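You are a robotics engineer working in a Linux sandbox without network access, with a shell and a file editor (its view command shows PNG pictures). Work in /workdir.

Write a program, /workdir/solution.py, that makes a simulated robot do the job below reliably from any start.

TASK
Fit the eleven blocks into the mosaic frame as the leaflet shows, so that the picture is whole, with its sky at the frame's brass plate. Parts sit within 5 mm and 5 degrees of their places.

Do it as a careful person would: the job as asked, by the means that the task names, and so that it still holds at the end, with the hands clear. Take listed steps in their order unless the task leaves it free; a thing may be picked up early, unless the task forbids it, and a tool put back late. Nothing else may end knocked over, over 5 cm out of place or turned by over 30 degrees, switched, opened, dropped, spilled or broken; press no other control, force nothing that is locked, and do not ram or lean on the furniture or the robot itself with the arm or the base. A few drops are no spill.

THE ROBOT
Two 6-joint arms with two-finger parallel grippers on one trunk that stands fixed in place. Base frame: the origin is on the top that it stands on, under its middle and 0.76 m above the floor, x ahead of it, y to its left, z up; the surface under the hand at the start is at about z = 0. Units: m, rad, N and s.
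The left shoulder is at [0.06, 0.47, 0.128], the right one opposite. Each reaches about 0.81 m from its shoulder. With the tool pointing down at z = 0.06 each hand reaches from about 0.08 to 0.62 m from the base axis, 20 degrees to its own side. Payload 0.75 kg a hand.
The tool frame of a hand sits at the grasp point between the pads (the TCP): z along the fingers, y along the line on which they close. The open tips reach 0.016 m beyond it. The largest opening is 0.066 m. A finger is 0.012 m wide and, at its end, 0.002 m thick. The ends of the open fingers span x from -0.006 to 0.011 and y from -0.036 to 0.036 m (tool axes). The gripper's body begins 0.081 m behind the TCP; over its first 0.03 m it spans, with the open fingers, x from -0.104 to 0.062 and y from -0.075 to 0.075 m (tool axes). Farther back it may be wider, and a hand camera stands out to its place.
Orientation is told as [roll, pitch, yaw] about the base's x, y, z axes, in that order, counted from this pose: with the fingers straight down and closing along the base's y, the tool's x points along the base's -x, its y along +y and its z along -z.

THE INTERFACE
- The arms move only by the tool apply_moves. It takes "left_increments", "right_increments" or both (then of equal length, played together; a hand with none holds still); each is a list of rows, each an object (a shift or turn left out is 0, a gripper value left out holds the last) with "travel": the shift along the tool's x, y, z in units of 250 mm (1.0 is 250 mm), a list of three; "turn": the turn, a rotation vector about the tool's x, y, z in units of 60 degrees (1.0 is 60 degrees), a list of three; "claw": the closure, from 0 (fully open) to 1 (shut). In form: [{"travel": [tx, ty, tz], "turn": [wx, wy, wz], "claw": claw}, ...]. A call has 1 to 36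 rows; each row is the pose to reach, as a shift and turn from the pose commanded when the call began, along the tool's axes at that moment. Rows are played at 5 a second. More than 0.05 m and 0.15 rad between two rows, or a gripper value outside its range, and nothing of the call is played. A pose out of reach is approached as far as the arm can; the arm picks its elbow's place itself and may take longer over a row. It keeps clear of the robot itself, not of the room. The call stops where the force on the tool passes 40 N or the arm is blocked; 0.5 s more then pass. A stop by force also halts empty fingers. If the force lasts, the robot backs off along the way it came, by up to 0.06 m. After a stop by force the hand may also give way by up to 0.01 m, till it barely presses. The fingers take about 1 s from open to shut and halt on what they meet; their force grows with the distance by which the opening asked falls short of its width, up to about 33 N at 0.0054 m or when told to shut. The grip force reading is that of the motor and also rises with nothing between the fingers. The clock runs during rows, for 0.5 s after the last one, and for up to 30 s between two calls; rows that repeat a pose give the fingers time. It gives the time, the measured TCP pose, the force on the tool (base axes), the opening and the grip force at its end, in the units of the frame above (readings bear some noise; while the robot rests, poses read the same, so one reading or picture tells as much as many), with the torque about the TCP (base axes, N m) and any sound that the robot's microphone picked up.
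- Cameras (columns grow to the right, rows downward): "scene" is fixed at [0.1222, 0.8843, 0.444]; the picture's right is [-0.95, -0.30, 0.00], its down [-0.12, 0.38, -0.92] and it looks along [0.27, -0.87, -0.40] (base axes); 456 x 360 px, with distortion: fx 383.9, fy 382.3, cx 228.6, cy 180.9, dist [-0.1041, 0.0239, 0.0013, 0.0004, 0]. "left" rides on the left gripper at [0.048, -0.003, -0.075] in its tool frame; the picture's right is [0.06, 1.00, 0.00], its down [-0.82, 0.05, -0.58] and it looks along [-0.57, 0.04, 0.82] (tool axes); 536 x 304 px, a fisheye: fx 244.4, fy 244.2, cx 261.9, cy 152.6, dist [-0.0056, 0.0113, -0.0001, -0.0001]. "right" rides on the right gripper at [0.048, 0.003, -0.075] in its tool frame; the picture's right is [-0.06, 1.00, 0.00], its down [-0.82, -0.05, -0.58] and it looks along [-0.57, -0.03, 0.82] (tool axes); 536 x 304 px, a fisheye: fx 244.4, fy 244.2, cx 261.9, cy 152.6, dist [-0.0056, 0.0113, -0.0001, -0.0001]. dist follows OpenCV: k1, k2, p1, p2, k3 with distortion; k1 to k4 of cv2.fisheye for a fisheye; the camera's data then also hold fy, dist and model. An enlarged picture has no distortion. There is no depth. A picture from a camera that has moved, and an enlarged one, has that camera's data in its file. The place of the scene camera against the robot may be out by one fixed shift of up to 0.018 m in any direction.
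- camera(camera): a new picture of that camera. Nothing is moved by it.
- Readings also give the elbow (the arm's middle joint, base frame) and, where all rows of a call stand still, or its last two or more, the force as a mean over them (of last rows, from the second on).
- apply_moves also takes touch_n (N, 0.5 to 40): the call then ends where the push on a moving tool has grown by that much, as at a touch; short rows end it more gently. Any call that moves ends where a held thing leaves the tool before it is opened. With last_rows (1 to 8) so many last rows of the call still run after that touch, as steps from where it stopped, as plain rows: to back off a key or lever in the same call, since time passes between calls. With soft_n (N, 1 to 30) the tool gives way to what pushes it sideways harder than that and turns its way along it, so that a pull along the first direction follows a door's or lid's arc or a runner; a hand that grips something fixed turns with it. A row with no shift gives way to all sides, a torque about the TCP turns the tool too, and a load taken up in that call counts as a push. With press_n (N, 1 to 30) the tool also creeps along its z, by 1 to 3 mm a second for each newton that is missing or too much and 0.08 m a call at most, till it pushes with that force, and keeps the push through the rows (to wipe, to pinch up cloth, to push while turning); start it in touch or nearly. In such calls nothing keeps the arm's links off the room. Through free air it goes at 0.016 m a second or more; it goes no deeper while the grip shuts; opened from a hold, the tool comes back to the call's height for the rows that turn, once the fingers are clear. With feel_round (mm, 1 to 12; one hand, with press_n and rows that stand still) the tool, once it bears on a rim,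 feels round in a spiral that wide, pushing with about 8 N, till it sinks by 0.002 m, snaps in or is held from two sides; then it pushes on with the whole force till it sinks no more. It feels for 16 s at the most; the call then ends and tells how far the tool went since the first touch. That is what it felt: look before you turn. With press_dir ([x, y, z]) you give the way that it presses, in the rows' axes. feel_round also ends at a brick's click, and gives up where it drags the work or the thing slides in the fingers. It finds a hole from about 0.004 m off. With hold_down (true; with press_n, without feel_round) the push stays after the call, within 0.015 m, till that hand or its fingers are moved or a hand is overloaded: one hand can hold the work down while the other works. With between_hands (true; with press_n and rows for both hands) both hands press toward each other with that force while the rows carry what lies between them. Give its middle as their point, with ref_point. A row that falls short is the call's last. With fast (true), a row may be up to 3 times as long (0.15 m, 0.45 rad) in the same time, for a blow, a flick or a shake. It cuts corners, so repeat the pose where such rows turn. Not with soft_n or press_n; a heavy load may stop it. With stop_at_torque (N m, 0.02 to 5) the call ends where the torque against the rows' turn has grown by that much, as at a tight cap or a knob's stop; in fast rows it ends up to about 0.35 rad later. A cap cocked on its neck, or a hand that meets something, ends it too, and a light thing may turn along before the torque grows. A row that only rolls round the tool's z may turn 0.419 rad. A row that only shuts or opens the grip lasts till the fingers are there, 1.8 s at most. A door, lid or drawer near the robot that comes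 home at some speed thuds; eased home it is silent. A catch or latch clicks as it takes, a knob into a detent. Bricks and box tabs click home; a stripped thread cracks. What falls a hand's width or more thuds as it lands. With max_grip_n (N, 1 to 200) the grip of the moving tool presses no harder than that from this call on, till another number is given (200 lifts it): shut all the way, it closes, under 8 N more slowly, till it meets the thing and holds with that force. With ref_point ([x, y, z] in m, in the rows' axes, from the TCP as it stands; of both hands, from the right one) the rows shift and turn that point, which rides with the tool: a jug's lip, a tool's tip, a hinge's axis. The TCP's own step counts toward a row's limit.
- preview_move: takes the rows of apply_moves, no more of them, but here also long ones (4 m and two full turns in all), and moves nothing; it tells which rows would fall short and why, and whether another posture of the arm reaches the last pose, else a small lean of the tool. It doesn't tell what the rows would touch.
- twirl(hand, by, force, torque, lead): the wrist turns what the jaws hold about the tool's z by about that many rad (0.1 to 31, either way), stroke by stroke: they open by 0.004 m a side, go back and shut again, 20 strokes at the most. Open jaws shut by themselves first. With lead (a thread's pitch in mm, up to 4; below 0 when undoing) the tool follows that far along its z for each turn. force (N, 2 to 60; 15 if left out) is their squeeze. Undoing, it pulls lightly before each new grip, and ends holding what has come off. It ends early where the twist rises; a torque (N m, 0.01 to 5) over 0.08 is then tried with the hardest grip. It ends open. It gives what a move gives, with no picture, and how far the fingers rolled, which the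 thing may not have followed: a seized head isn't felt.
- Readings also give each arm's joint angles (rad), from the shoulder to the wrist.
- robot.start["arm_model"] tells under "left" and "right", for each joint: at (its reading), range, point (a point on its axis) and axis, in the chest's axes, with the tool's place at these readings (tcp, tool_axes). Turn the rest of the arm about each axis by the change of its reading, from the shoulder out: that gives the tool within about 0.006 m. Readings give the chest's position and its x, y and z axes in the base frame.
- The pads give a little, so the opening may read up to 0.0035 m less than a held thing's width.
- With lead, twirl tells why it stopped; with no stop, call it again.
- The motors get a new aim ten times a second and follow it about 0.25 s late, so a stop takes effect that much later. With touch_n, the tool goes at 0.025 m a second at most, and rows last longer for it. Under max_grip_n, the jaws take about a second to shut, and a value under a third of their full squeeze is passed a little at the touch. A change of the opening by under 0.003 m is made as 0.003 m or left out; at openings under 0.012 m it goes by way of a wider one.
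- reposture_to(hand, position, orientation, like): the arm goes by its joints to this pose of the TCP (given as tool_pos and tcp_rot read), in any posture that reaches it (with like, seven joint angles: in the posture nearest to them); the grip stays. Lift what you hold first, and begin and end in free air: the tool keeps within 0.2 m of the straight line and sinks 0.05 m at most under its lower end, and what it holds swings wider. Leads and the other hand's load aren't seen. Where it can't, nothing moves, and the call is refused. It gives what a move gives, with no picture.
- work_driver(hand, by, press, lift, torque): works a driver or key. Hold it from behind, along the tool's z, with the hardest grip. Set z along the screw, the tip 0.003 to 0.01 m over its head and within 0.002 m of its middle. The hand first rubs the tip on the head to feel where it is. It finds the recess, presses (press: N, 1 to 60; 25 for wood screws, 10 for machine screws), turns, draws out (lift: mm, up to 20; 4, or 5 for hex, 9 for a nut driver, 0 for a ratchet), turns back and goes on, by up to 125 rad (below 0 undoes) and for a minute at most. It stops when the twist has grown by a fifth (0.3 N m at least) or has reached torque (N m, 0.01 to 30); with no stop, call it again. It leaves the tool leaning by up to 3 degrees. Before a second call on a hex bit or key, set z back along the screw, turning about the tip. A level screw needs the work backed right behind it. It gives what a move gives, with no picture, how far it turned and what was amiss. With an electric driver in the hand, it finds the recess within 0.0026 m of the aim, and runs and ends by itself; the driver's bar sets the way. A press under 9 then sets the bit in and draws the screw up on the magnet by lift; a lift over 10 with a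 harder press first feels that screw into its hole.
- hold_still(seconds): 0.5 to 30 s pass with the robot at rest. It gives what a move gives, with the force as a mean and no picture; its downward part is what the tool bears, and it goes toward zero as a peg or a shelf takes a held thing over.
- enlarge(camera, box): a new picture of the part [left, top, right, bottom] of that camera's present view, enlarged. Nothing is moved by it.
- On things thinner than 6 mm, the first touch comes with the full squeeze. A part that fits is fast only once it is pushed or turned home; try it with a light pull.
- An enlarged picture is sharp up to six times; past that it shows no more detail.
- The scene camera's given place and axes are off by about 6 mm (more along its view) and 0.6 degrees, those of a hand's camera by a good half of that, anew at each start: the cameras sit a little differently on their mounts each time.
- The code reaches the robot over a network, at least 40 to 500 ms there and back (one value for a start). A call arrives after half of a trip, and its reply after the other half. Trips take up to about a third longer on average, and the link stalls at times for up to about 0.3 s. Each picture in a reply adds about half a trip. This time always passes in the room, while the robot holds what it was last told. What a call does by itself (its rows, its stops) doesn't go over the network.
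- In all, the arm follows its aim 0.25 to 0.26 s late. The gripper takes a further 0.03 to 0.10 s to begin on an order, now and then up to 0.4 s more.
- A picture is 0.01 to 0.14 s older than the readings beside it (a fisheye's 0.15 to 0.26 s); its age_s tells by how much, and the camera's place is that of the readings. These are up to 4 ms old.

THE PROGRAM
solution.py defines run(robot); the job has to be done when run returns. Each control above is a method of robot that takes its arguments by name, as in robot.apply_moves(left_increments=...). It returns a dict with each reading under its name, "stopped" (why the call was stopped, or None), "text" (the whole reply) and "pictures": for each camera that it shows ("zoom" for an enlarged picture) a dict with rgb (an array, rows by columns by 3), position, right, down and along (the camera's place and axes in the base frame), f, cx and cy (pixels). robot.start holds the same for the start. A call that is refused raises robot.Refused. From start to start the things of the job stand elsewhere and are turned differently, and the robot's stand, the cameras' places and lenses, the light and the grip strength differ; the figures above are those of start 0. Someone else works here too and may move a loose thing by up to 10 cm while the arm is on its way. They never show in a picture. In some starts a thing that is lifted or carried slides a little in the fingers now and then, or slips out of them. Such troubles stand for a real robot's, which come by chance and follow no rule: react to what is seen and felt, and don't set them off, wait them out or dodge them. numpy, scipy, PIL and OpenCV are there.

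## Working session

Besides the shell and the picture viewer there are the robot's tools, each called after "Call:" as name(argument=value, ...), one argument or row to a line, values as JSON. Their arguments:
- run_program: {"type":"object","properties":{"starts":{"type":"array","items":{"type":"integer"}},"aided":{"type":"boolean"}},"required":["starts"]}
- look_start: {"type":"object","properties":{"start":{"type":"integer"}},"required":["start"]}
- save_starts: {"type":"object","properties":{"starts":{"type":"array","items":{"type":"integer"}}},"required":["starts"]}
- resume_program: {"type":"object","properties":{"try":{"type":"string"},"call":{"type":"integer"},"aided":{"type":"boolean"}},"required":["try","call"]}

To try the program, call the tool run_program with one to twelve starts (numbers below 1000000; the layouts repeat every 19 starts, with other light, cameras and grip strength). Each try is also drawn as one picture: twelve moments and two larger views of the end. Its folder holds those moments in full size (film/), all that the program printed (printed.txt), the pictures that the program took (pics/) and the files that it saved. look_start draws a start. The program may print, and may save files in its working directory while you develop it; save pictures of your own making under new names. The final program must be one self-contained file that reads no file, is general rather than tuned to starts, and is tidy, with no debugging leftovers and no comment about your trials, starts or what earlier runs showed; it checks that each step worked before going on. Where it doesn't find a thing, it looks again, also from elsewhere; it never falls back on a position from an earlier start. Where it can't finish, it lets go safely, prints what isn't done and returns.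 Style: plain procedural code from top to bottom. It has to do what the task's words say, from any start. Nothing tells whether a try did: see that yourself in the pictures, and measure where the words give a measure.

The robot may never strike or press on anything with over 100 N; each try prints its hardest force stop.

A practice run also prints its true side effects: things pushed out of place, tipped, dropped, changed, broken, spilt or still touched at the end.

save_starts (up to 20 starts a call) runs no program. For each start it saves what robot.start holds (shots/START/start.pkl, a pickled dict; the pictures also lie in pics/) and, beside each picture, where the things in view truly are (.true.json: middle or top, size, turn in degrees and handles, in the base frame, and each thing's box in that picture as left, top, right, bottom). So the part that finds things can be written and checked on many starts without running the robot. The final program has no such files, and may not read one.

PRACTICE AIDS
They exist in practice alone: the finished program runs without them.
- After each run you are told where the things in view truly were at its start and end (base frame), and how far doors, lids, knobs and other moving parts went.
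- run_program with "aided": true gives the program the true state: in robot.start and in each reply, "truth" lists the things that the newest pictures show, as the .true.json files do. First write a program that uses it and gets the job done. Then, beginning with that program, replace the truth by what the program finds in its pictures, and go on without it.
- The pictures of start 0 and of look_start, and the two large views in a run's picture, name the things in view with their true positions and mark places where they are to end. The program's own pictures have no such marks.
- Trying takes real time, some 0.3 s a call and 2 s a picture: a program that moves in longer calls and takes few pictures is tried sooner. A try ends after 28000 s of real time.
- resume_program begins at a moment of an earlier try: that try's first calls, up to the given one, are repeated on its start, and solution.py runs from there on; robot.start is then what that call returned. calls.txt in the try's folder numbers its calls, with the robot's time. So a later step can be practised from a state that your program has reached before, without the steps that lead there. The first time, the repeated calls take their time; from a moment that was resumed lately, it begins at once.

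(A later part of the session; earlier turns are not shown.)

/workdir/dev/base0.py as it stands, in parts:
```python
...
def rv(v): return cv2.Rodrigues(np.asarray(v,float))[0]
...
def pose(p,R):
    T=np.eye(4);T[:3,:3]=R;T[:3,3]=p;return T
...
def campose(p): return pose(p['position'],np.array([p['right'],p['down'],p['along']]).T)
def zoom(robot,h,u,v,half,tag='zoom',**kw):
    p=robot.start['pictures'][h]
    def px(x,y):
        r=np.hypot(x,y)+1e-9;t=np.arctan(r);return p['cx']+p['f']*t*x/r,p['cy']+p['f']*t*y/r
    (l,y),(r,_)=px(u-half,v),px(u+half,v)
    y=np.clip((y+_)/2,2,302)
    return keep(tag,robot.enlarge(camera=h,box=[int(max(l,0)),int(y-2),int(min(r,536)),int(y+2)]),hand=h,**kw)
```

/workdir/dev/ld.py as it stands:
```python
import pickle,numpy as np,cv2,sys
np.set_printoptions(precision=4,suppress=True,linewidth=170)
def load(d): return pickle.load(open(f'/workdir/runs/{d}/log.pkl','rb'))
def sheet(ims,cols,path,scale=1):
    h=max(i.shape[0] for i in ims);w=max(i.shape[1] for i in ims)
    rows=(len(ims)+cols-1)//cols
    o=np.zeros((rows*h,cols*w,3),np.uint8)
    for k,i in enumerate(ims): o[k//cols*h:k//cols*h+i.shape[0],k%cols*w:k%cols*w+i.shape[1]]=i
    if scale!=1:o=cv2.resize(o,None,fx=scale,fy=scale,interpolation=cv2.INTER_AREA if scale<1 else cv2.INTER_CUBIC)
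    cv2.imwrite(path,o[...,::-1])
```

View /workdir/v/a.png

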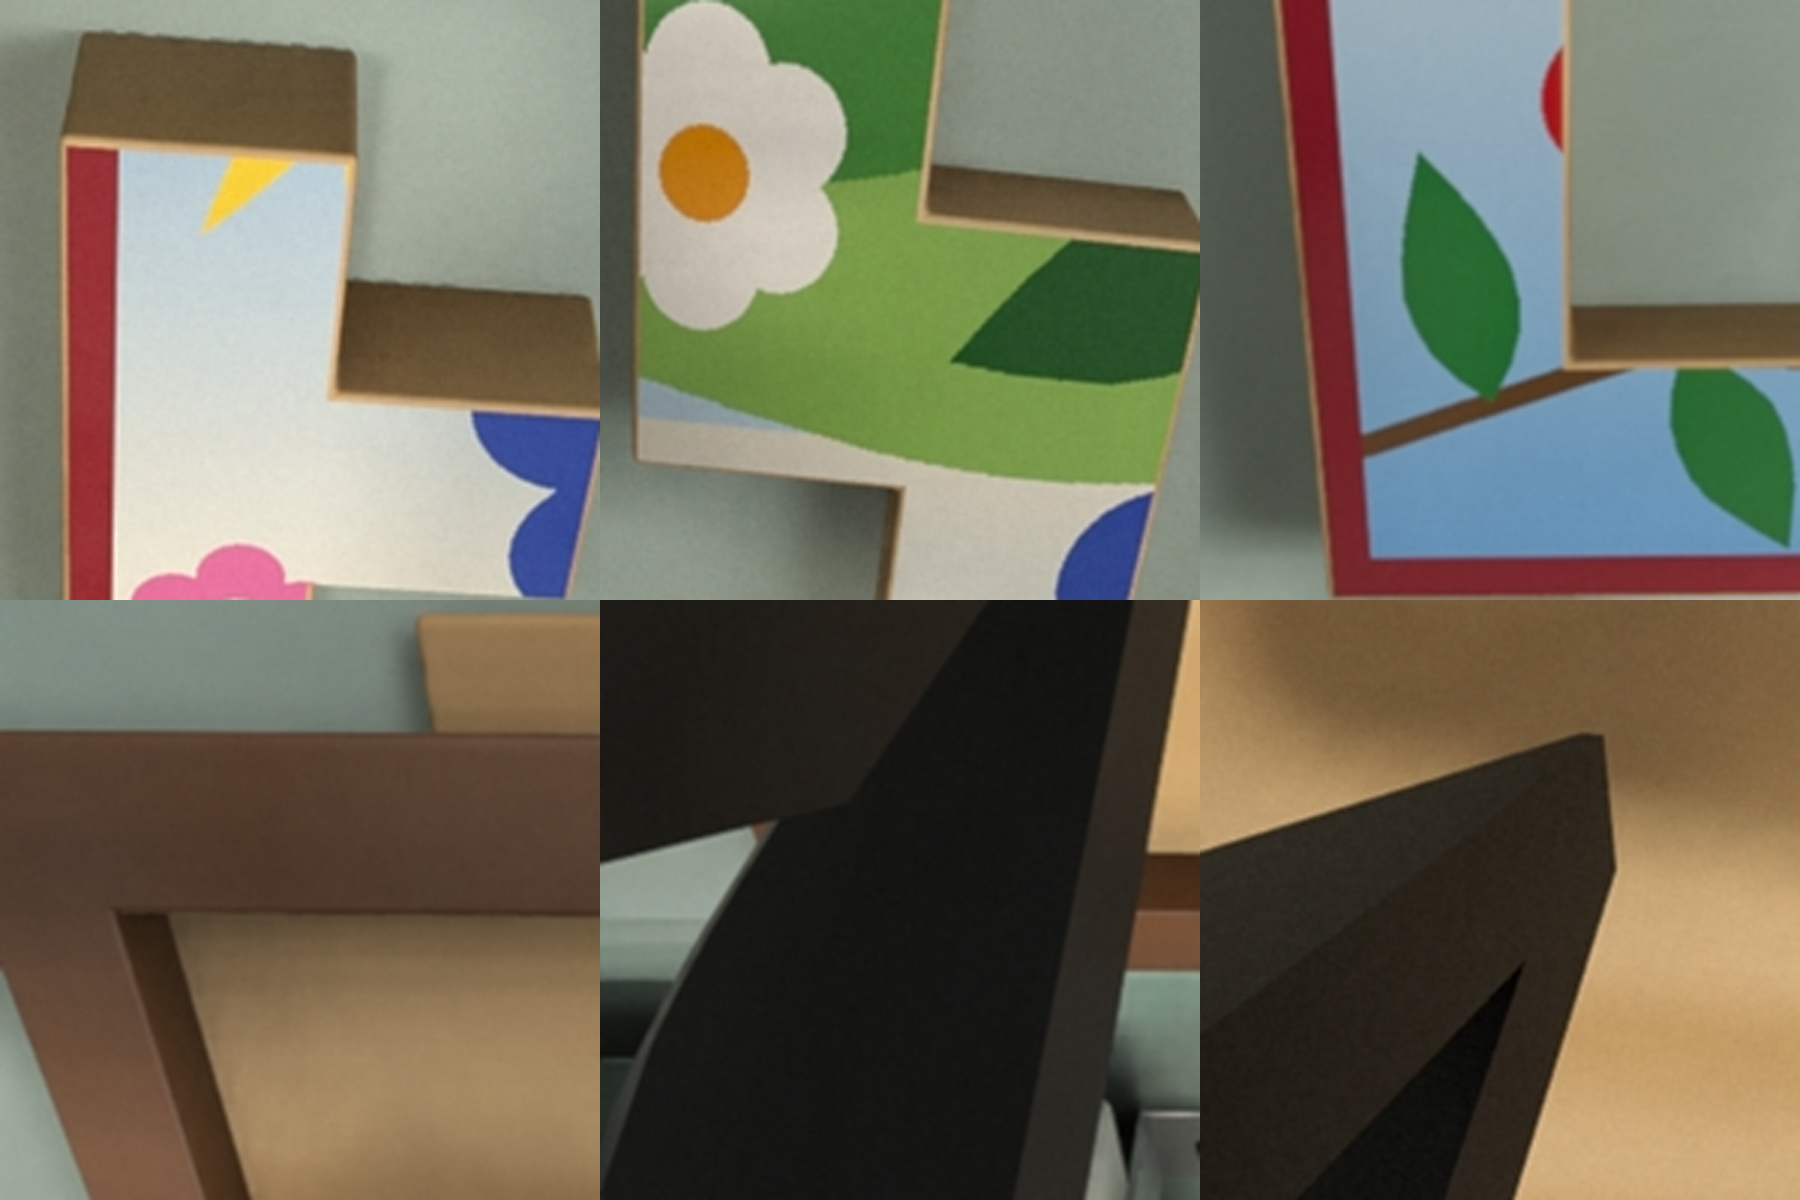

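```bash
cd /workdir/dev; cat > boot1.py <<'EOF'
from ld import *
from base0 import *
from scipy.optimize import minimize
TILING=["SShmckk","SShmcck","TNNmPPk","TTNZPPB","TNNZZPB","LLLLZBB"]
NAME=dict(S='square',h='short',m='middling',c='corner',T='tee',k='hook',N='notched',P='thick',Z='zigzag',L='long',B='boot')
import glob
f=sorted(glob.glob('/workdir/runs/004_start7/pics/*zoom.png'))[12]
im=cv2.resize(cv2.imread(f)[::-1,::-1,::-1],None,fx=2,fy=2,interpolation=cv2.INTER_CUBIC)
S=4
H=cv2.getPerspectiveTransform(np.float32([[177,403],[810,434],[789,989],[139,953]]),np.float32([[0,0],[196,0],[196,168],[0,168]])*S)
tex=cv2.warpPerspective(im,H,(196*S,168*S))
G=np.array([list(r) for r in TILING])
masks={n:np.kron(G==k,np.ones((28*S,28*S))).astype(np.uint8) for k,n in NAME.items()}
def centre(n):
    r,c=np.nonzero(masks[n]);return np.array([(c.min()+c.max()+1)/2,(r.min()+r.max()+1)/2])/S
def outline(n,inset):
    k=[a for a in NAME if NAME[a]==n][0];M=np.pad(G==k,1);E={}
    for r,c in zip(*np.nonzero(M)):
        if not M[r-1,c]:E[(c,r-1)]=(c-1,r-1)
        if not M[r+1,c]:E[(c-1,r)]=(c,r)
        if not M[r,c-1]:E[(c-1,r-1)]=(c-1,r)
        if not M[r,c+1]:E[(c,r)]=(c,r-1)
    p=[next(iter(E))]
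    while E[p[-1]]!=p[0]:p.append(E[p[-1]])
    p=np.array(p,float)*28-centre(n);p[:,1]*=-1
    a=(p-np.roll(p,1,0))/28;b=(np.roll(p,-1,0)-p)/28
    keep=np.abs((a*b).sum(1))<.5
    left=lambda d:np.c_[-d[:,1],d[:,0]]
    return (p+inset*(left(a)+left(b)))[keep]
def proj(p,T,X):
    Y=X@T[:3,:3].T+T[:3,3];return Y[:,:2]/Y[:,2:]*p['f']+[p['cx'],p['cy']]
def sample(img,uv):
    from scipy.ndimage import map_coordinates
    return np.stack([map_coordinates(img[...,k],[uv[...,1],uv[...,0]],order=1,mode='nearest') for k in range(3)],-1)
if __name__=='__main__':
  out=[];vis=[]
  for s in (0,4,10,11):
    for e in load(f'005_start{s}'):
        if e['tag']!='zoom' or 'block' not in e['name']:continue
        n=e['name'].split()[0];p=e['r']['pictures']['zoom']
        t=[t for t in e['r']['truth'] if t['name']==e['name']][0]
        Tw=pose(np.array(t['centre'])+[0,0,0.01],rv([0,0,np.radians(t['yaw'])]))
        T=np.linalg.inv(campose(p))@Tw
        m=cv2.erode(np.pad(masks[n],8),np.ones((15,15)))[8:-8,8:-8]
        r,c=np.nonzero(m[::4,::4]);r*=4;c*=4
        X=np.c_[c/S-centre(n)[0],centre(n)[1]-r/S,0*r]/1000
        ref=cv2.GaussianBlur(tex,(0,0),2)[r,c].astype(float);ref-=ref.mean(0)
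        img=p['rgb'].astype(np.float32)
        O=outline(n,.75)/1000
        Q=np.vstack([np.linspace(a,b,int(np.linalg.norm(b-a)/.002),endpoint=False)[1:] for a,b in zip(O,np.roll(O,-1,0))]);Q=np.c_[Q,0*Q[:,0]]
        def cost(x,im,gm,w):
            T2=T@pose(x[:3]*.01,rv(x[3:]*.2))
            v=sample(im,proj(p,T2,X));v-=v.mean(0)
            return -(v*ref).sum()/np.sqrt((v*v).sum()*(ref*ref).sum())-w*np.sqrt(sample(gm,proj(p,T2,Q)).sum(-1)).mean()/8
        def prep(sg):
            im=cv2.GaussianBlur(img,(0,0),sg);return im,np.hypot(cv2.Sobel(im,-1,1,0),cv2.Sobel(im,-1,0,1))/8*sg
        im,gm=prep(3)
        best=min(((cost(np.array([a,b,0,0,0,y]),im,gm,.5),a,b,y) for a in np.arange(-2,2.1,.2) for b in np.arange(-2,2.1,.2) for y in (-.3,0,.3)))
        x=np.array([best[1],best[2],0,0,0,best[3]])
        for sg in (4,2,1):
            im,gm=prep(sg);x=minimize(cost,x,args=(im,gm,1.),method='BFGS',options=dict(eps=1e-2,maxiter=60)).x
        T=T@pose(x[:3]*.01,rv(x[3:]*.2))
        out.append((s,n,p,T,t))
        v=p['rgb'].copy();cv2.polylines(v,[np.int32(proj(p,T,np.c_[O,0*O[:,0]])*16)],True,(255,0,255),1,cv2.LINE_AA,4);vis.append(v)
        print(s,n,x.round(2),round(cost(x,im,gm,0),2))
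  pickle.dump(out,open('boot1.pkl','wb'));sheet(vis,8,'../v/a.png',.45)
EOF
time python3 boot1.py
```

```text
0 tee [ 1.18 -0.06 -0.92  0.09  0.1   0.  ] -0.01
0 notched [-1.37 -0.63 -0.05 -0.36  0.14  0.05] -0.3
0 long [ 0.02  0.85 -0.26  0.48  0.68  0.09] -0.11
0 zigzag [-1.18 -0.23  0.18 -0.31 -0.1   0.02] -0.16
0 boot [ 1.12  0.32 -0.99 -0.09 -0.08 -0.11] -0.31
0 square [ 0.12 -0.44 -0.14  0.01 -0.01 -0.31] -0.46
0 short [-0.1  -0.13 -0.04  0.06  0.04 -0.2 ] -0.83
0 middling [-0.07  0.02 -0.22 -0.13 -0.04 -0.3 ] -0.68
0 corner [-1.23 -0.16  0.14 -0.34 -1.23 -0.32] -0.29
0 hook [-0.52 -0.17  0.09  0.11  0.04 -0.3 ] -0.38
0 thick [-0.16  0.22  0.03 -0.13 -0.04 -0.24] -0.78
4 tee [-0.91 -0.46 -0.31 -0.21 -0.01 -0.08] -0.21
4 notched [-0.07 -0.11 -0.32  0.17  0.15 -0.06] -0.73
4 long [-0.03 -0.36 -0.13  0.94  0.06 -0.06] -0.36
4 zigzag [ 1.1   0.18 -0.05 -0.12 -0.11 -0.19] 0.07
4 boot [-0.14 -0.41 -0.21 -0.24  0.01 -0.12] -0.85
4 square [-0.2   0.92 -0.29 -0.1   0.44  0.03] -0.43
4 short [ 0.05 -1.21 -0.38 -0.21  0.04 -0.05] 0.1
4 middling [ 0.61  0.05  0.12 -0.22 -0.16 -0.07] -0.36
4 corner [ 0.43  1.09 -0.34  0.15 -0.09 -0.03] -0.16
4 hook [-0.81 -0.3  -0.42 -0.01  0.21 -0.03] 0.09
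4 thick [-0.85 -0.62 -0.32 -0.12  0.08 -0.01] -0.45
10 tee [ 0.56 -1.32 -0.19 -0.61 -0.03  0.41] -0.32
10 notched [-0.44  0.87 -0.61  0.34  0.26  0.36] -0.26
10 long [ 0.66  0.84 -0.67 -0.37 -0.47  0.29] -0.08
10 zigzag [ 0.12  1.11 -0.29  0.07  0.03  0.31] -0.13
10 boot [ 1.08 -0.84 -0.05  0.05  0.06  0.36] -0.45
10 square [ 0.55  0.18 -0.52  0.12 -0.2  -0.15] -0.47
10 short [-1.19  0.47 -0.03  0.37  0.21 -0.17] -0.42
10 middling [-0.47  0.32  0.44  0.13  0.12 -0.09] -0.18
10 corner [ 0.1  -0.21 -0.53 -0.19  0.3  -0.09] -0.37
10 hook [ 0.73  0.62 -0.21  0.01 -0.22 -0.05] 0.19
10 thick [ 0.46 -0.42  0.01 -0.31 -0.06 -0.05] -0.48
11 tee [ 0.16 -0.66 -0.78 -0.31 -0.14  0.17] -0.71
11 notched [ 0.03  0.48 -0.82  0.17  0.13  0.15] -0.71
11 long [-0.44 -0.34 -0.99  0.07  0.37  0.11] -0.35
11 zigzag [ 0.1   0.51 -0.71 -0.02 -0.06  0.1 ] -0.4
11 boot [ 0.29 -0.63 -0.82 -0.26 -0.21  0.11] -0.83
11 square [ 0.71 -0.6   0.29  0.48  0.27  0.03] -0.19
11 short [-0.34 -0.92 -0.11 -0.55  0.11  0.09] -0.11
11 middling [ 0.21 -0.96  0.08 -0.55  0.    0.04] -0.03
11 corner [ 0.38  0.24  0.17 -0.03 -0.16  0.04] -0.18
11 hook [-0.25 -0.68  0.24 -0.34  0.37  0.08] -0.17
11 thick [ 0.58 -0.45  0.64 -0.3  -0.14  0.1 ] -0.28
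real	1m3.516s
user	1m1.143s
sys	0m0.703s
```

View /workdir/v/a.png

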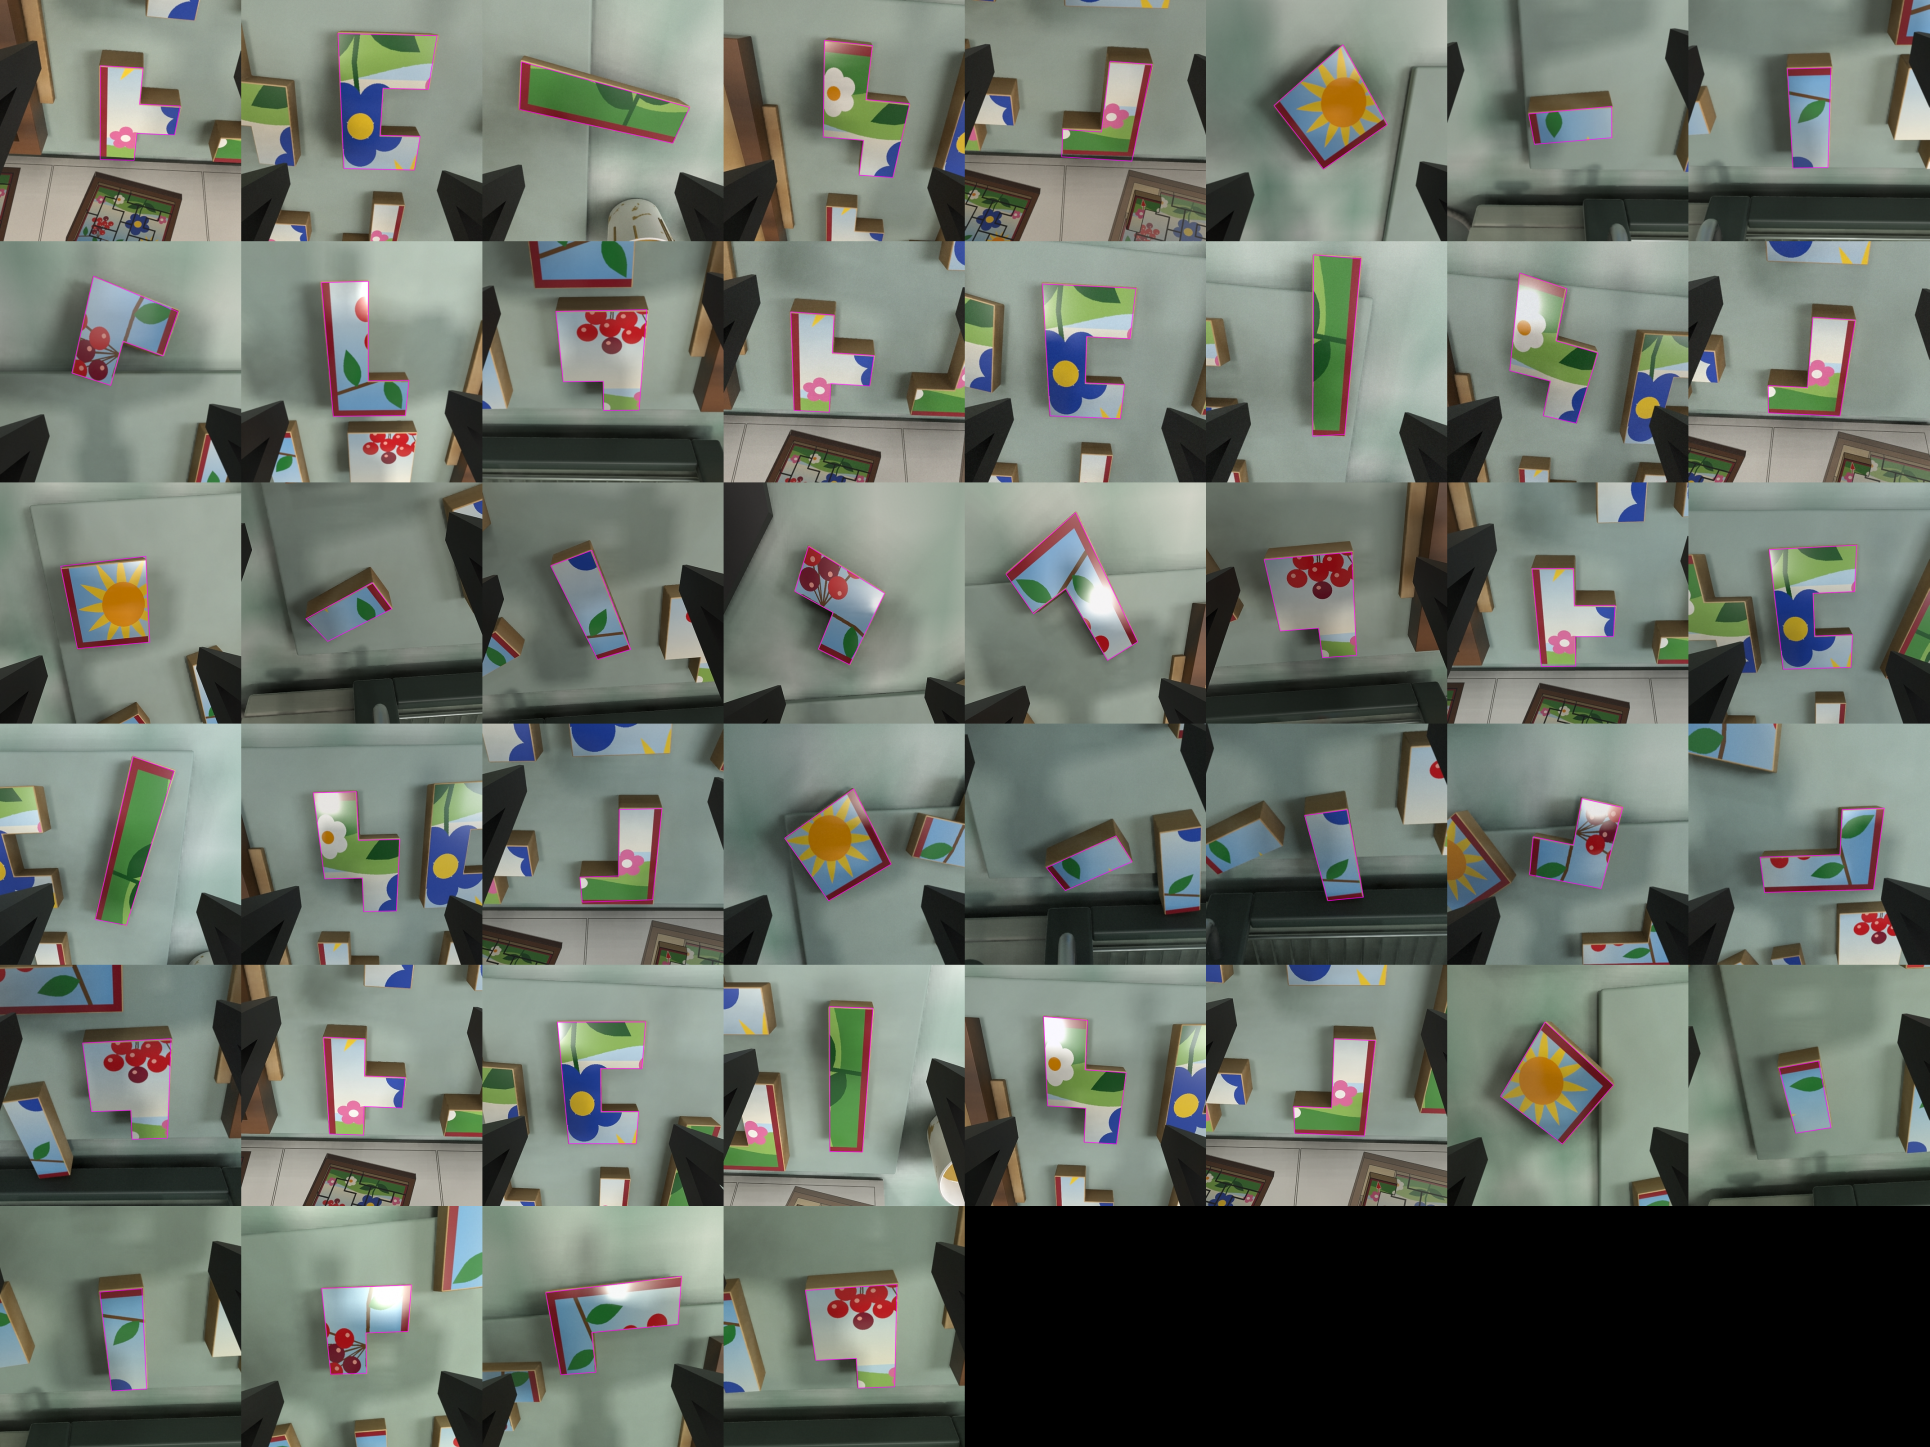

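```bash
cd /workdir/dev; cat > boot2.py <<'EOF'
from boot1 import *
D=pickle.load(open('boot1.pkl','rb'))
pick=dict(tee=4,notched=11,long=11,zigzag=0,boot=4,square=11,short=11,middling=11,corner=0,hook=0,thick=11)
S2=9
out=np.zeros((168*S2,196*S2,3),np.uint8)
v,u=np.mgrid[:168*S2,:196*S2]/S2
for s,n,p,T,t in D:
    if pick[n]!=s: continue
    m=cv2.resize(masks[n],(196*S2,168*S2),interpolation=cv2.INTER_NEAREST)>0
    X=np.c_[u[m]-centre(n)[0],centre(n)[1]-v[m],0*u[m]]/1000
    out[m]=sample(p['rgb'].astype(np.float32),proj(p,T,X))
for k in range(0,200,10):
    for j in range(0,170,10): cv2.circle(out,(k*S2,j*S2),2,(0,0,0),-1)
    cv2.putText(out,str(k),(k*S2+2,14),0,.5,(255,255,255),1);cv2.putText(out,str(k),(2,k*S2-3),0,.5,(255,255,255),1)
cv2.imwrite('../v/a.png',out[...,::-1])
EOF
python3 boot2.py
```

```text
(no output)
```

View /workdir/v/a.png

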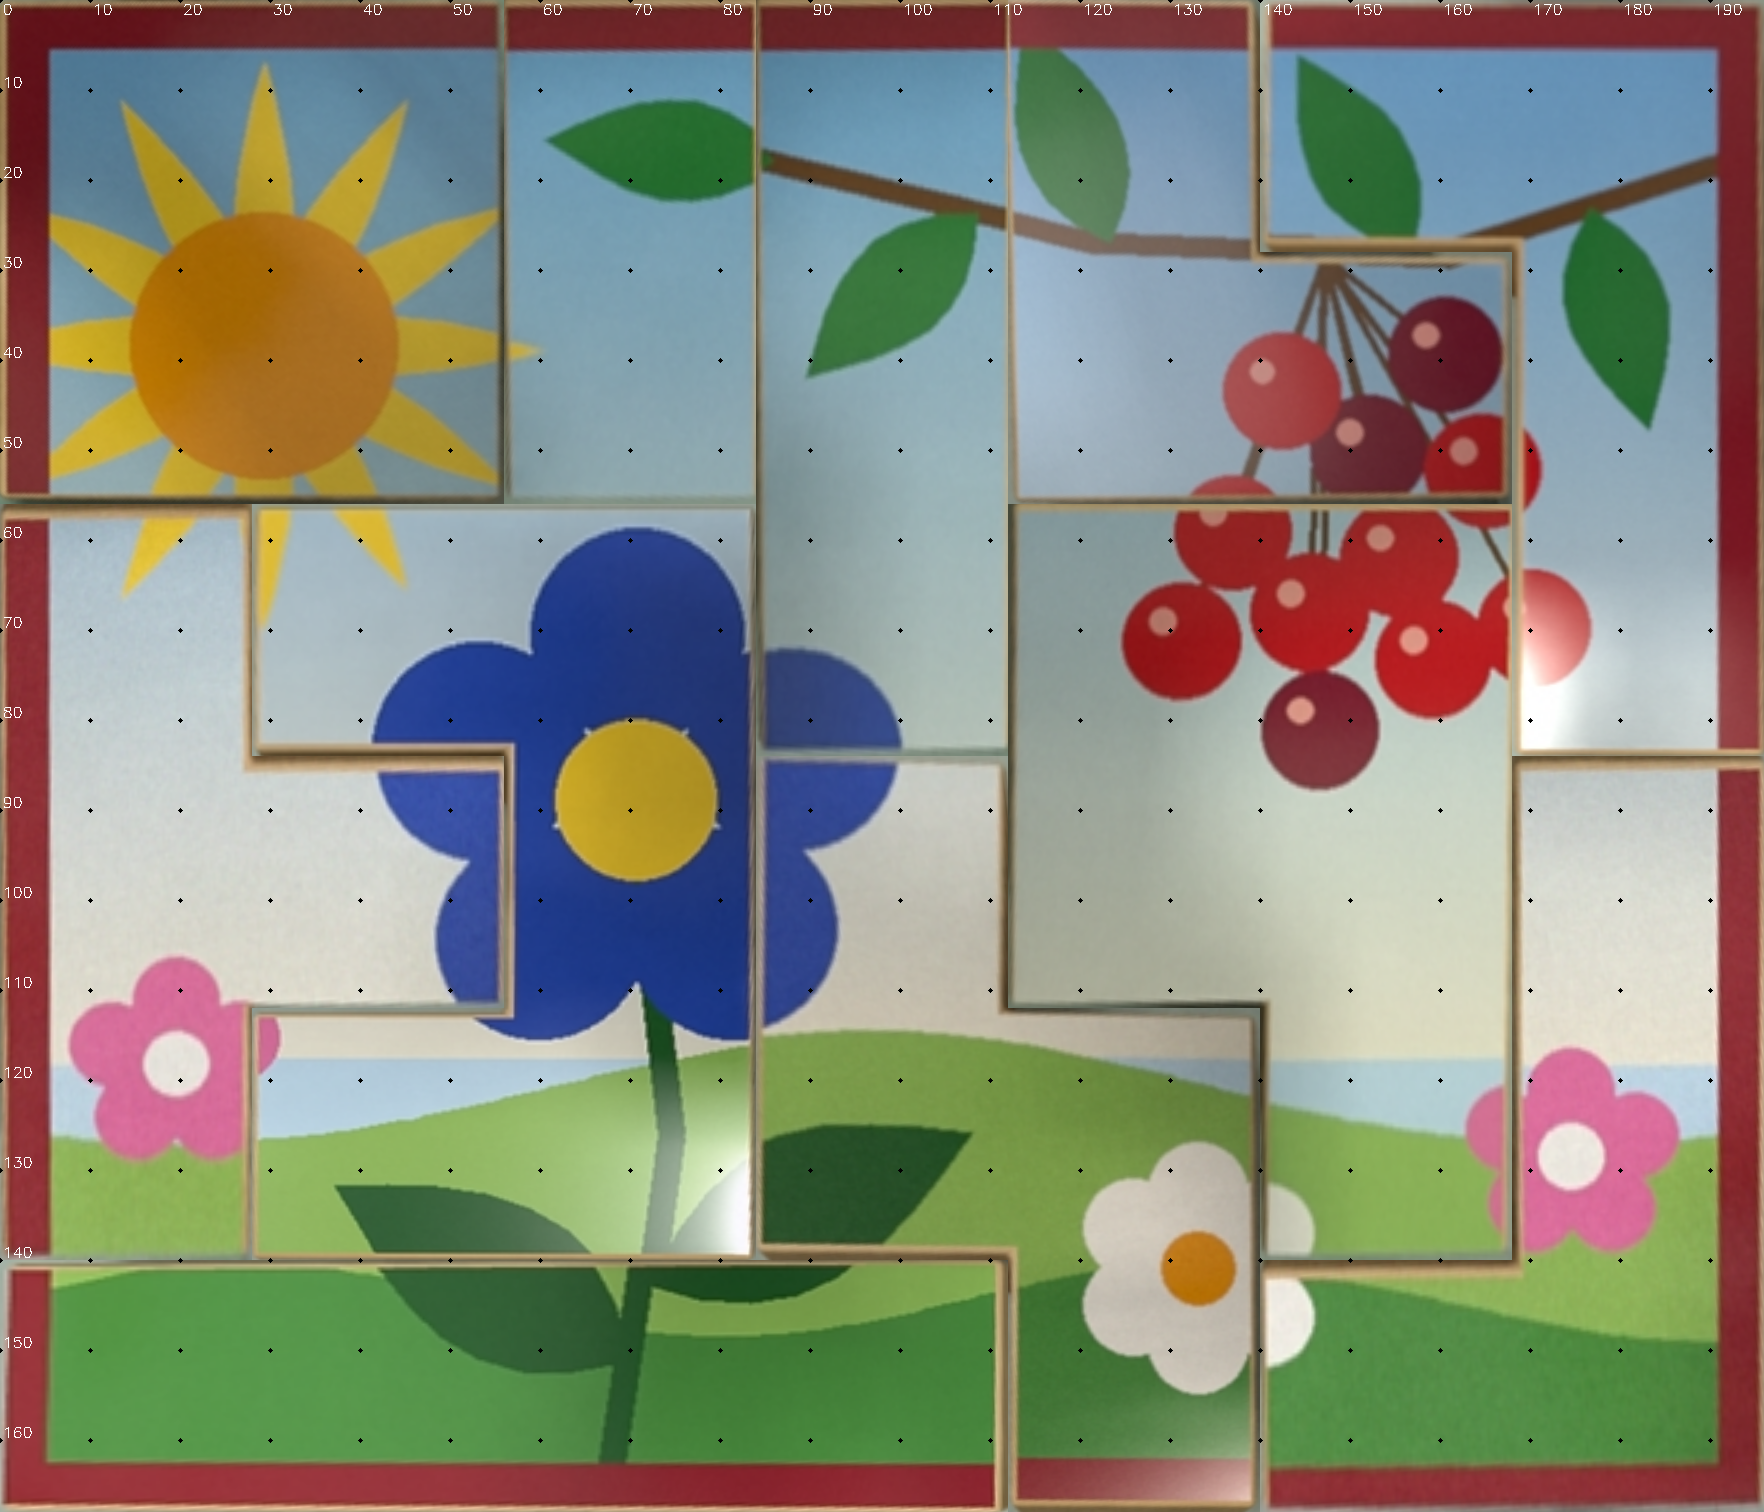

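```bash
cd /workdir/dev; cat > ba.py <<'EOF'
from boot1 import *
from scipy.optimize import least_squares
import scipy.sparse as sp
PAR=dict(horizon=[117.6],hill1=[120.5,6.1,97.,150.],hill2=[144.7,3.9,25.,109.],sun=[29.4,38.4,15.,31.5,3.3,1.0,0.9],
 blue=[70.6,88.8,18.4,11.9,9.],pink1=[19.6,118.2],pink2=[174.5,128.3],pink=[7.3,4.7,3.7],white=[133.2,141.,8.4,5.6,4.1],
 stem=[70.6,92.,74.5,126.,67.,168.,3.],branch=[84.3,17.6,121.5,27.,160.7,28.6,196.,16.8,2.3],leaf=[0.85,0.9],
 l1=[86,17.7,60.6,15.6,5.7],l2=[108.4,23.8,89.6,42,5.7],l3=[123.4,27,113.5,2.5,5.7],l4=[156,28,144.2,6,5.7],l5=[176.7,23,183.2,47.7,5.7],
 d1=[70.5,150,37,131.7,8.6],d2=[72,143,108,126,8.6],berry=[6.6,2.2,2.1,1.55],
 b0=[152,50.3],b1=[160.6,39.3],b2=[142.5,43.4],b3=[164.8,52.2],b4=[170.3,69.6],b5=[145.4,68],b6=[137,59.2],b7=[155.5,61.9],b8=[131.3,71.1],b9=[159.3,73.2],b10=[146.7,81.1],
 border=[5.4,5.4,190.8,162.6],body=[0.95,0.5,20.])
def disc(x,y,r):
    a=np.linspace(0,2*np.pi,72,endpoint=False);return np.c_[x+r*np.cos(a),y+r*np.sin(a)]
def leaf(x0,y0,x1,y1,w,a,b):
    t=np.linspace(0,1,21)[:,None];d=np.array([x1-x0,y1-y0]);n=np.array([d[1],-d[0]])/np.hypot(*d)
    h=w*np.abs(np.sin(np.pi*t**a))**b*n;m=[x0,y0]+t*d
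    return np.vstack([m+h,(m-h)[-2:0:-1]])
def bar(x0,y0,x1,y1,w):
    a,b=np.array([x0,y0]),np.array([x1,y1]);d=b-a;n=np.array([d[1],-d[0]])/np.hypot(*d)*w/2
    return np.array([a+n,b+n,b-n,a-n])
def hill(m,a,x0,per):
    x=np.linspace(0,196,99);return np.vstack([np.c_[x,m-a*np.cos(2*np.pi*(x-x0)/per)],[[196,168],[0,168]]])
def flower(x,y,d,r,c,n,col,cc):
    return [(disc(x+d*np.sin(a),y-d*np.cos(a),r),col) for a in np.arange(n)*2*np.pi/n]+[(disc(x,y,d),col),(disc(x,y,c),cc)]
def shapes(P):
    S=[(hill(P['horizon'][0],0,0,1),(180,205,228)),(hill(*P['hill1']),(140,180,85)),(hill(*P['hill2']),(75,145,65))]
    x,y,r,R,w,a,b=P['sun']
    S+=[(leaf(x,y,x+R*np.cos(t),y+R*np.sin(t),w,a,b),(240,205,50)) for t in np.arange(12)*np.pi/6]+[(disc(x,y,r),(230,145,25))]
    s=P['branch'];S+=[(bar(*s[2*k:2*k+4],s[-1]),(105,70,40)) for k in range(3)]
    S+=[(leaf(*P[f'l{k}'],*P['leaf']),(45,120,50)) for k in range(1,6)]
    r,dx,dy,g=P['berry']
    for k in range(11):
        x,y=P[f'b{k}'];S+=[(disc(x,y,r),(140,25,45) if k in (0,1,10) else (205,30,35)),(disc(x-dx,y-dy,g),(240,160,145))]
    s=P['stem'];S+=[(bar(*s[2*k:2*k+4],s[-1]),(35,90,42)) for k in range(2)]
    S+=[(leaf(*P[f'd{k}'],*P['leaf']),(35,90,42)) for k in (1,2)]
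    S+=flower(*P['blue'],5,(45,70,165),(240,205,50))+flower(*P['pink1'],*P['pink'],5,(225,110,160),(238,235,225))+flower(*P['pink2'],*P['pink'],5,(225,110,160),(238,235,225))+flower(*P['white'],6,(238,235,225),(230,145,25))
    l,t,r,b=P['border']
    S+=[(bar(*q),(150,35,45)) for q in ((l-5,-5,l-5,175,10),(r+5,-5,r+5,175,10),(-5,t-5,200,t-5,10),(-5,b+5,200,b+5,10))]
    return S
def raster(S,k=8):
    y=np.arange(168*k)/k
    img=np.stack([np.interp(y,[0,60,118],c) for c in ((100,180,232),(155,200,226),(205,218,205))],-1)[:,None].repeat(196*k,1).astype(np.uint8)
    for p,c in S: cv2.fillPoly(img,[np.int32(p*k*16)],c,cv2.LINE_8,4)
    return img
def walk(poly,step,plan=None):
    e=np.roll(poly,-1,0)-poly;L=np.linalg.norm(e,axis=1)
    if plan is None:
        c=np.r_[0,np.cumsum(L)];s=np.arange(step/2,c[-1],step);i=np.searchsorted(c,s)-1;plan=(i,(s-c[i])/L[i])
    i,t=plan
    return poly[i]+e[i]*t[:,None],e[i]/L[i,None],plan
WOOD=np.array([205,165,110.]);SIDE=np.array([100,75,45.])
class M:pass
def build(P,old=None):
    m=M();S=shapes(P)
    W=[walk(p,1.0,old.plans[k] if old else None) for k,(p,c) in enumerate(S)]
    m.plans=[w[2] for w in W];p=np.vstack([w[0] for w in W]);d=np.vstack([w[1] for w in W])
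    m.b={}
    if not old:
        img=raster(S).astype(np.float32);n=np.c_[d[:,1],-d[:,0]]
        g=lambda a,b=0:sample(img,(p+a*n+b*d)*8)
        A,B=g(-.3),g(.3);ok=np.abs(A-B).sum(1)>45
        for b in (-.5,0,.5): ok&=(np.abs(g(-1.0,b)-A).sum(1)<15)&(np.abs(g(1.0,b)-B).sum(1)<15)
    for name in NAME.values():
        c=centre(name);x=(p-c)*[1,-1];dd=d*[1,-1]
        o=old.b[name] if old else None
        if o: sel=o['sel']
        else:
            O=np.float32(outline(name,2.0));sel=np.array([i for i in np.nonzero(ok)[0] if cv2.pointPolygonTest(O,tuple(x[i]),False)>0])
        q,t,plan=walk(outline(name,P['body'][0]),1.0,o['plan'] if o else None)
        q2,_,_=walk(outline(name,P['body'][1]),1.0,plan)
        X=np.vstack([np.c_[x[sel],0*sel],np.c_[q,0*q[:,0]],np.c_[q2,0*q[:,0]-P['body'][2]]])/1000
        if o: m.b[name]=dict(o,X=X);continue
        D=np.vstack([dd[sel],t,t]);D=np.c_[D,0*D[:,0]]
        inner=sample(img,((q+np.c_[-t[:,1],t[:,0]]*.5)*[1,-1]+c)*8)
        corner=np.min(np.linalg.norm(q[:,None]-outline(name,P['body'][0]),axis=2),1)
        m.b[name]=dict(X=X,D=D,sel=sel,plan=plan,kind=np.r_[0*sel,np.where(corner>1.5,1,-1),np.where(corner>2.5,2,-1)],
           left=np.vstack([B[sel],inner,SIDE+0*inner]),right=np.vstack([A[sel],WOOD+0*inner,0*inner+[140,160,150]]))
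    return m
def search(img,p,T,b,reach):
    uv=proj(p,T,b['X']);t=proj(p,T,b['X']+b['D']*1e-4)-uv;t/=np.linalg.norm(t,axis=1)[:,None];n=np.c_[-t[:,1],t[:,0]]
    s=np.arange(-reach-1.5,reach+1.51,.5)
    prof=sum(cv2.remap(img,np.float32(uv[:,None]+n[:,None]*s[:,None]+t[:,None]*k),None,cv2.INTER_LINEAR,borderMode=cv2.BORDER_REPLICATE) for k in (-1,0,1))/3
    g=prof[:,4:]-prof[:,:-4];s=s[2:-2]
    mid=(b['right']+b['left'])/2+40
    e=(b['right']-b['left'])/mid;e/=np.linalg.norm(e,axis=1)[:,None]+1e-9
    g=g/(prof.mean(1,keepdims=True)+40)
    a=(g*e[:,None]).sum(2);sc=a-.5*np.sqrt(np.maximum((g*g).sum(2)-a*a,0))
    peak=(a[:,1:-1]>=a[:,2:])&(a[:,1:-1]>=a[:,:-2])
    k=np.argmax(np.where(peak,sc[:,1:-1],-1)*(1-.5*(s[1:-1]/reach)**2),1)+1;i=np.arange(len(k))
    off=s[k]+.25*(a[i,k+1]-a[i,k-1])/np.maximum(2*a[i,k]-a[i,k+1]-a[i,k-1],1e-6)
    cam=-T[:3,:3].T@T[:3,3];v=cam-b['X'];out=np.c_[b['D'][:,1],-b['D'][:,0]]
    facing=(v[:,:2]*out).sum(1)/v[:,2]
    ok=peak[i,k-1]&(sc[i,k]>.04)&(b['kind']>=0)&((b['kind']!=2)|(facing>.12))&(uv.min(1)>5)&(uv.max(1)<530)
    return uv+n*off[:,None],n,ok,facing
def track(img,p,T,b,reaches,kw=(1,.5,.3)):
    for reach in reaches:
        tgt,n,ok,fa=search(img,p,T,b,reach);w0=np.array(kw)[b['kind'][ok]]
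        for it in range(4):
            Y=b['X'][ok]@T[:3,:3].T+T[:3,3];r=((tgt[ok]-proj(p,T,b['X'][ok]))*n[ok]).sum(1)
            g=np.c_[n[ok],-(n[ok]*Y[:,:2]).sum(1)/Y[:,2]]*p['f']/Y[:,2:]@T[:3,:3]
            J=np.c_[g,np.cross(b['X'][ok],g)];w=w0/(1+(r/(reach*.25))**2)**2
            d=np.linalg.solve(J.T@(J*w[:,None])+np.diag([1e3]*3+[10]*3),J.T@(r*w));T=T@pose(d[:3],rv(d[3:]))
    return T
if __name__=='__main__':
    D=pickle.load(open('boot1.pkl','rb'));P=PAR;Ts=[d[3] for d in D]
    keys=[(k,i) for k in P for i in range(len(P[k])) if (k,i) not in (('stem',1),('stem',5),('branch',0),('branch',6),('body',2))]
    for rnd in range(4):
        m=build(P);dm=[]
        for k,i in keys:
            Q={a:list(b) for a,b in P.items()};Q[k][i]+=1e-3;m2=build(Q,m);dm.append({n:(m2.b[n]['X']-m.b[n]['X'])/1e-3 for n in m.b})
        H=np.eye(len(keys))*3.;gr=np.zeros(len(keys));res=[]
        for j,(s,n,p,_,t) in enumerate(D):
            img=p['rgb'].astype(np.float32);b=m.b[n]
            if rnd==0: Ts[j]=track(cv2.GaussianBlur(img,(0,0),1.5),p,Ts[j],b,[12,8,6],(1,.3,.1))
            T=Ts[j]=track(img,p,Ts[j],b,[4,3,2.5]);tgt,nn,ok,fa=search(img,p,T,b,3)
            Y=b['X'][ok]@T[:3,:3].T+T[:3,3];r=((tgt[ok]-proj(p,T,b['X'][ok]))*nn[ok]).sum(1)
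            g=np.c_[nn[ok],-(nn[ok]*Y[:,:2]).sum(1)/Y[:,2]]*p['f']/Y[:,2:]@T[:3,:3]
            J=np.c_[g,np.cross(b['X'][ok],g)];w=np.array([1,.5,.3])[b['kind'][ok]]/(1+(r/.8)**2)
            K=np.stack([(g*d[n][ok]).sum(1) for d in dm],1)
            A=np.linalg.inv(J.T@(J*w[:,None]));B=K.T@(J*w[:,None])
            H+=K.T@(K*w[:,None])-B@A@B.T;gr+=K.T@(r*w)-B@A@(J.T@(r*w))
            res.append(np.c_[r/np.linalg.norm(g[:,:2],axis=1)*1000,b['kind'][ok],fa[ok]])
        d=np.linalg.solve(H,gr);P={a:list(b) for a,b in P.items()}
        for (k,i),x in zip(keys,d):P[k][i]+=x
        res=np.vstack(res);print(rnd,[ (int((res[:,1]==k).sum()),np.median(np.abs(res[res[:,1]==k,0])).round(3)) for k in range(3)])
    for k in (1,2):
        for lo,hi in ((-2,-.6),(-.6,-.3),(-.3,-.1),(-.1,.1),(.1,.3),(.3,.6),(.6,2)):
            z=res[(res[:,1]==k)&(res[:,2]>lo)&(res[:,2]<hi),0]
            if len(z):print(k,lo,hi,len(z),np.percentile(z,[25,50,75]).round(3))
    print({k:np.round(v,2).tolist() for k,v in P.items()})
    pickle.dump((P,Ts),open('ba.pkl','wb'))
    m=build(P);vis=[]
    for j in range(33,44):
        s,n,p,_,t=D[j];b=m.b[n];tgt,nn,ok,fa=search(p['rgb'].astype(np.float32),p,Ts[j],b,3);uv=proj(p,Ts[j],b['X'])
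        v=cv2.resize(p['rgb'],None,fx=2,fy=2);r=np.abs(((tgt-uv)*nn).sum(1))
        for a,o,e,k,f in zip(uv,ok,r,b['kind'],fa):
            if k<0 or (k==2 and f<.12):continue
            cv2.circle(v,tuple(np.int32(a*2+.5)),1,(0,255,0) if o and e<.5 else (255,255,0) if o else (255,0,255),-1)
        c=np.clip(np.int32(uv.mean(0)*2)-270,0,532);vis.append(v[c[1]:c[1]+540,c[0]:c[0]+540])
    sheet(vis,4,'../v/a.png')
EOF
time python3 ba.py
```

```text
0 [(10459, np.float64(0.107)), (9669, np.float64(0.124)), (1208, np.float64(0.085))]
1 [(10477, np.float64(0.037)), (9671, np.float64(0.06)), (1237, np.float64(0.052))]
2 [(10456, np.float64(0.033)), (9692, np.float64(0.057)), (1237, np.float64(0.038))]
3 [(10472, np.float64(0.032)), (9703, np.float64(0.057)), (1237, np.float64(0.036))]
1 -2 -0.6 811 [-0.041  0.004  0.06 ]
1 -0.6 -0.3 947 [-0.057 -0.017  0.035]
1 -0.3 -0.1 3654 [-0.051 -0.004  0.046]
1 -0.1 0.1 2837 [-0.078 -0.005  0.065]
1 0.1 0.3 534 [-0.042 -0.002  0.04 ]
1 0.3 0.6 522 [-0.023  0.025  0.131]
1 0.6 2 398 [-0.122 -0.027  0.037]
2 0.1 0.3 446 [-0.022  0.     0.034]
2 0.3 0.6 488 [-0.042 -0.007  0.037]
2 0.6 2 303 [-0.065 -0.012  0.063]
{'horizon': [117.6], 'hill1': [120.96, 5.87, 97.91, 151.13], 'hill2': [144.43, 4.21, 27.74, 108.57], 'sun': [29.38, 38.57, 14.74, 31.72, 3.09, 0.81, 1.0], 'blue': [70.56, 89.03, 18.26, 11.76, 8.94], 'pink1': [19.62, 117.73], 'pink2': [174.45, 127.71], 'pink': [7.36, 4.73, 3.64], 'white': [133.19, 141.11, 8.52, 5.58, 4.14], 'stem': [70.54, 92.0, 74.53, 126.18, 68.59, 168.0, 3.01], 'branch': [84.3, 17.45, 121.41, 26.86, 160.55, 28.54, 196.0, 16.94, 2.41], 'leaf': [0.84, 1.0], 'l1': [86.02, 17.69, 60.91, 15.43, 5.52], 'l2': [107.71, 23.61, 89.69, 41.5, 5.55], 'l3': [123.63, 26.87, 114.58, 2.74, 5.58], 'l4': [156.84, 28.45, 143.97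, 6.48, 5.6], 'l5': [176.41, 23.65, 182.94, 48.14, 5.61], 'd1': [71.37, 151.04, 37.51, 131.56, 8.62], 'd2': [72.7, 142.71, 108.11, 126.34, 8.57], 'berry': [6.5, 2.13, 2.17, 1.47], 'b0': [151.81, 50.21], 'b1': [160.43, 39.39], 'b2': [142.22, 43.35], 'b3': [164.59, 52.47], 'b4': [170.02, 69.84], 'b5': [145.03, 68.22], 'b6': [136.58, 59.26], 'b7': [154.8, 62.22], 'b8': [131.1, 71.28], 'b9': [158.67, 73.42], 'b10': [146.29, 81.18], 'border': [5.75, 5.78, 190.43, 162.36], 'body': [1.07, 0.54, 20.0]}
real	0m37.868s
user	0m40.697s
sys	0m0.489s
```

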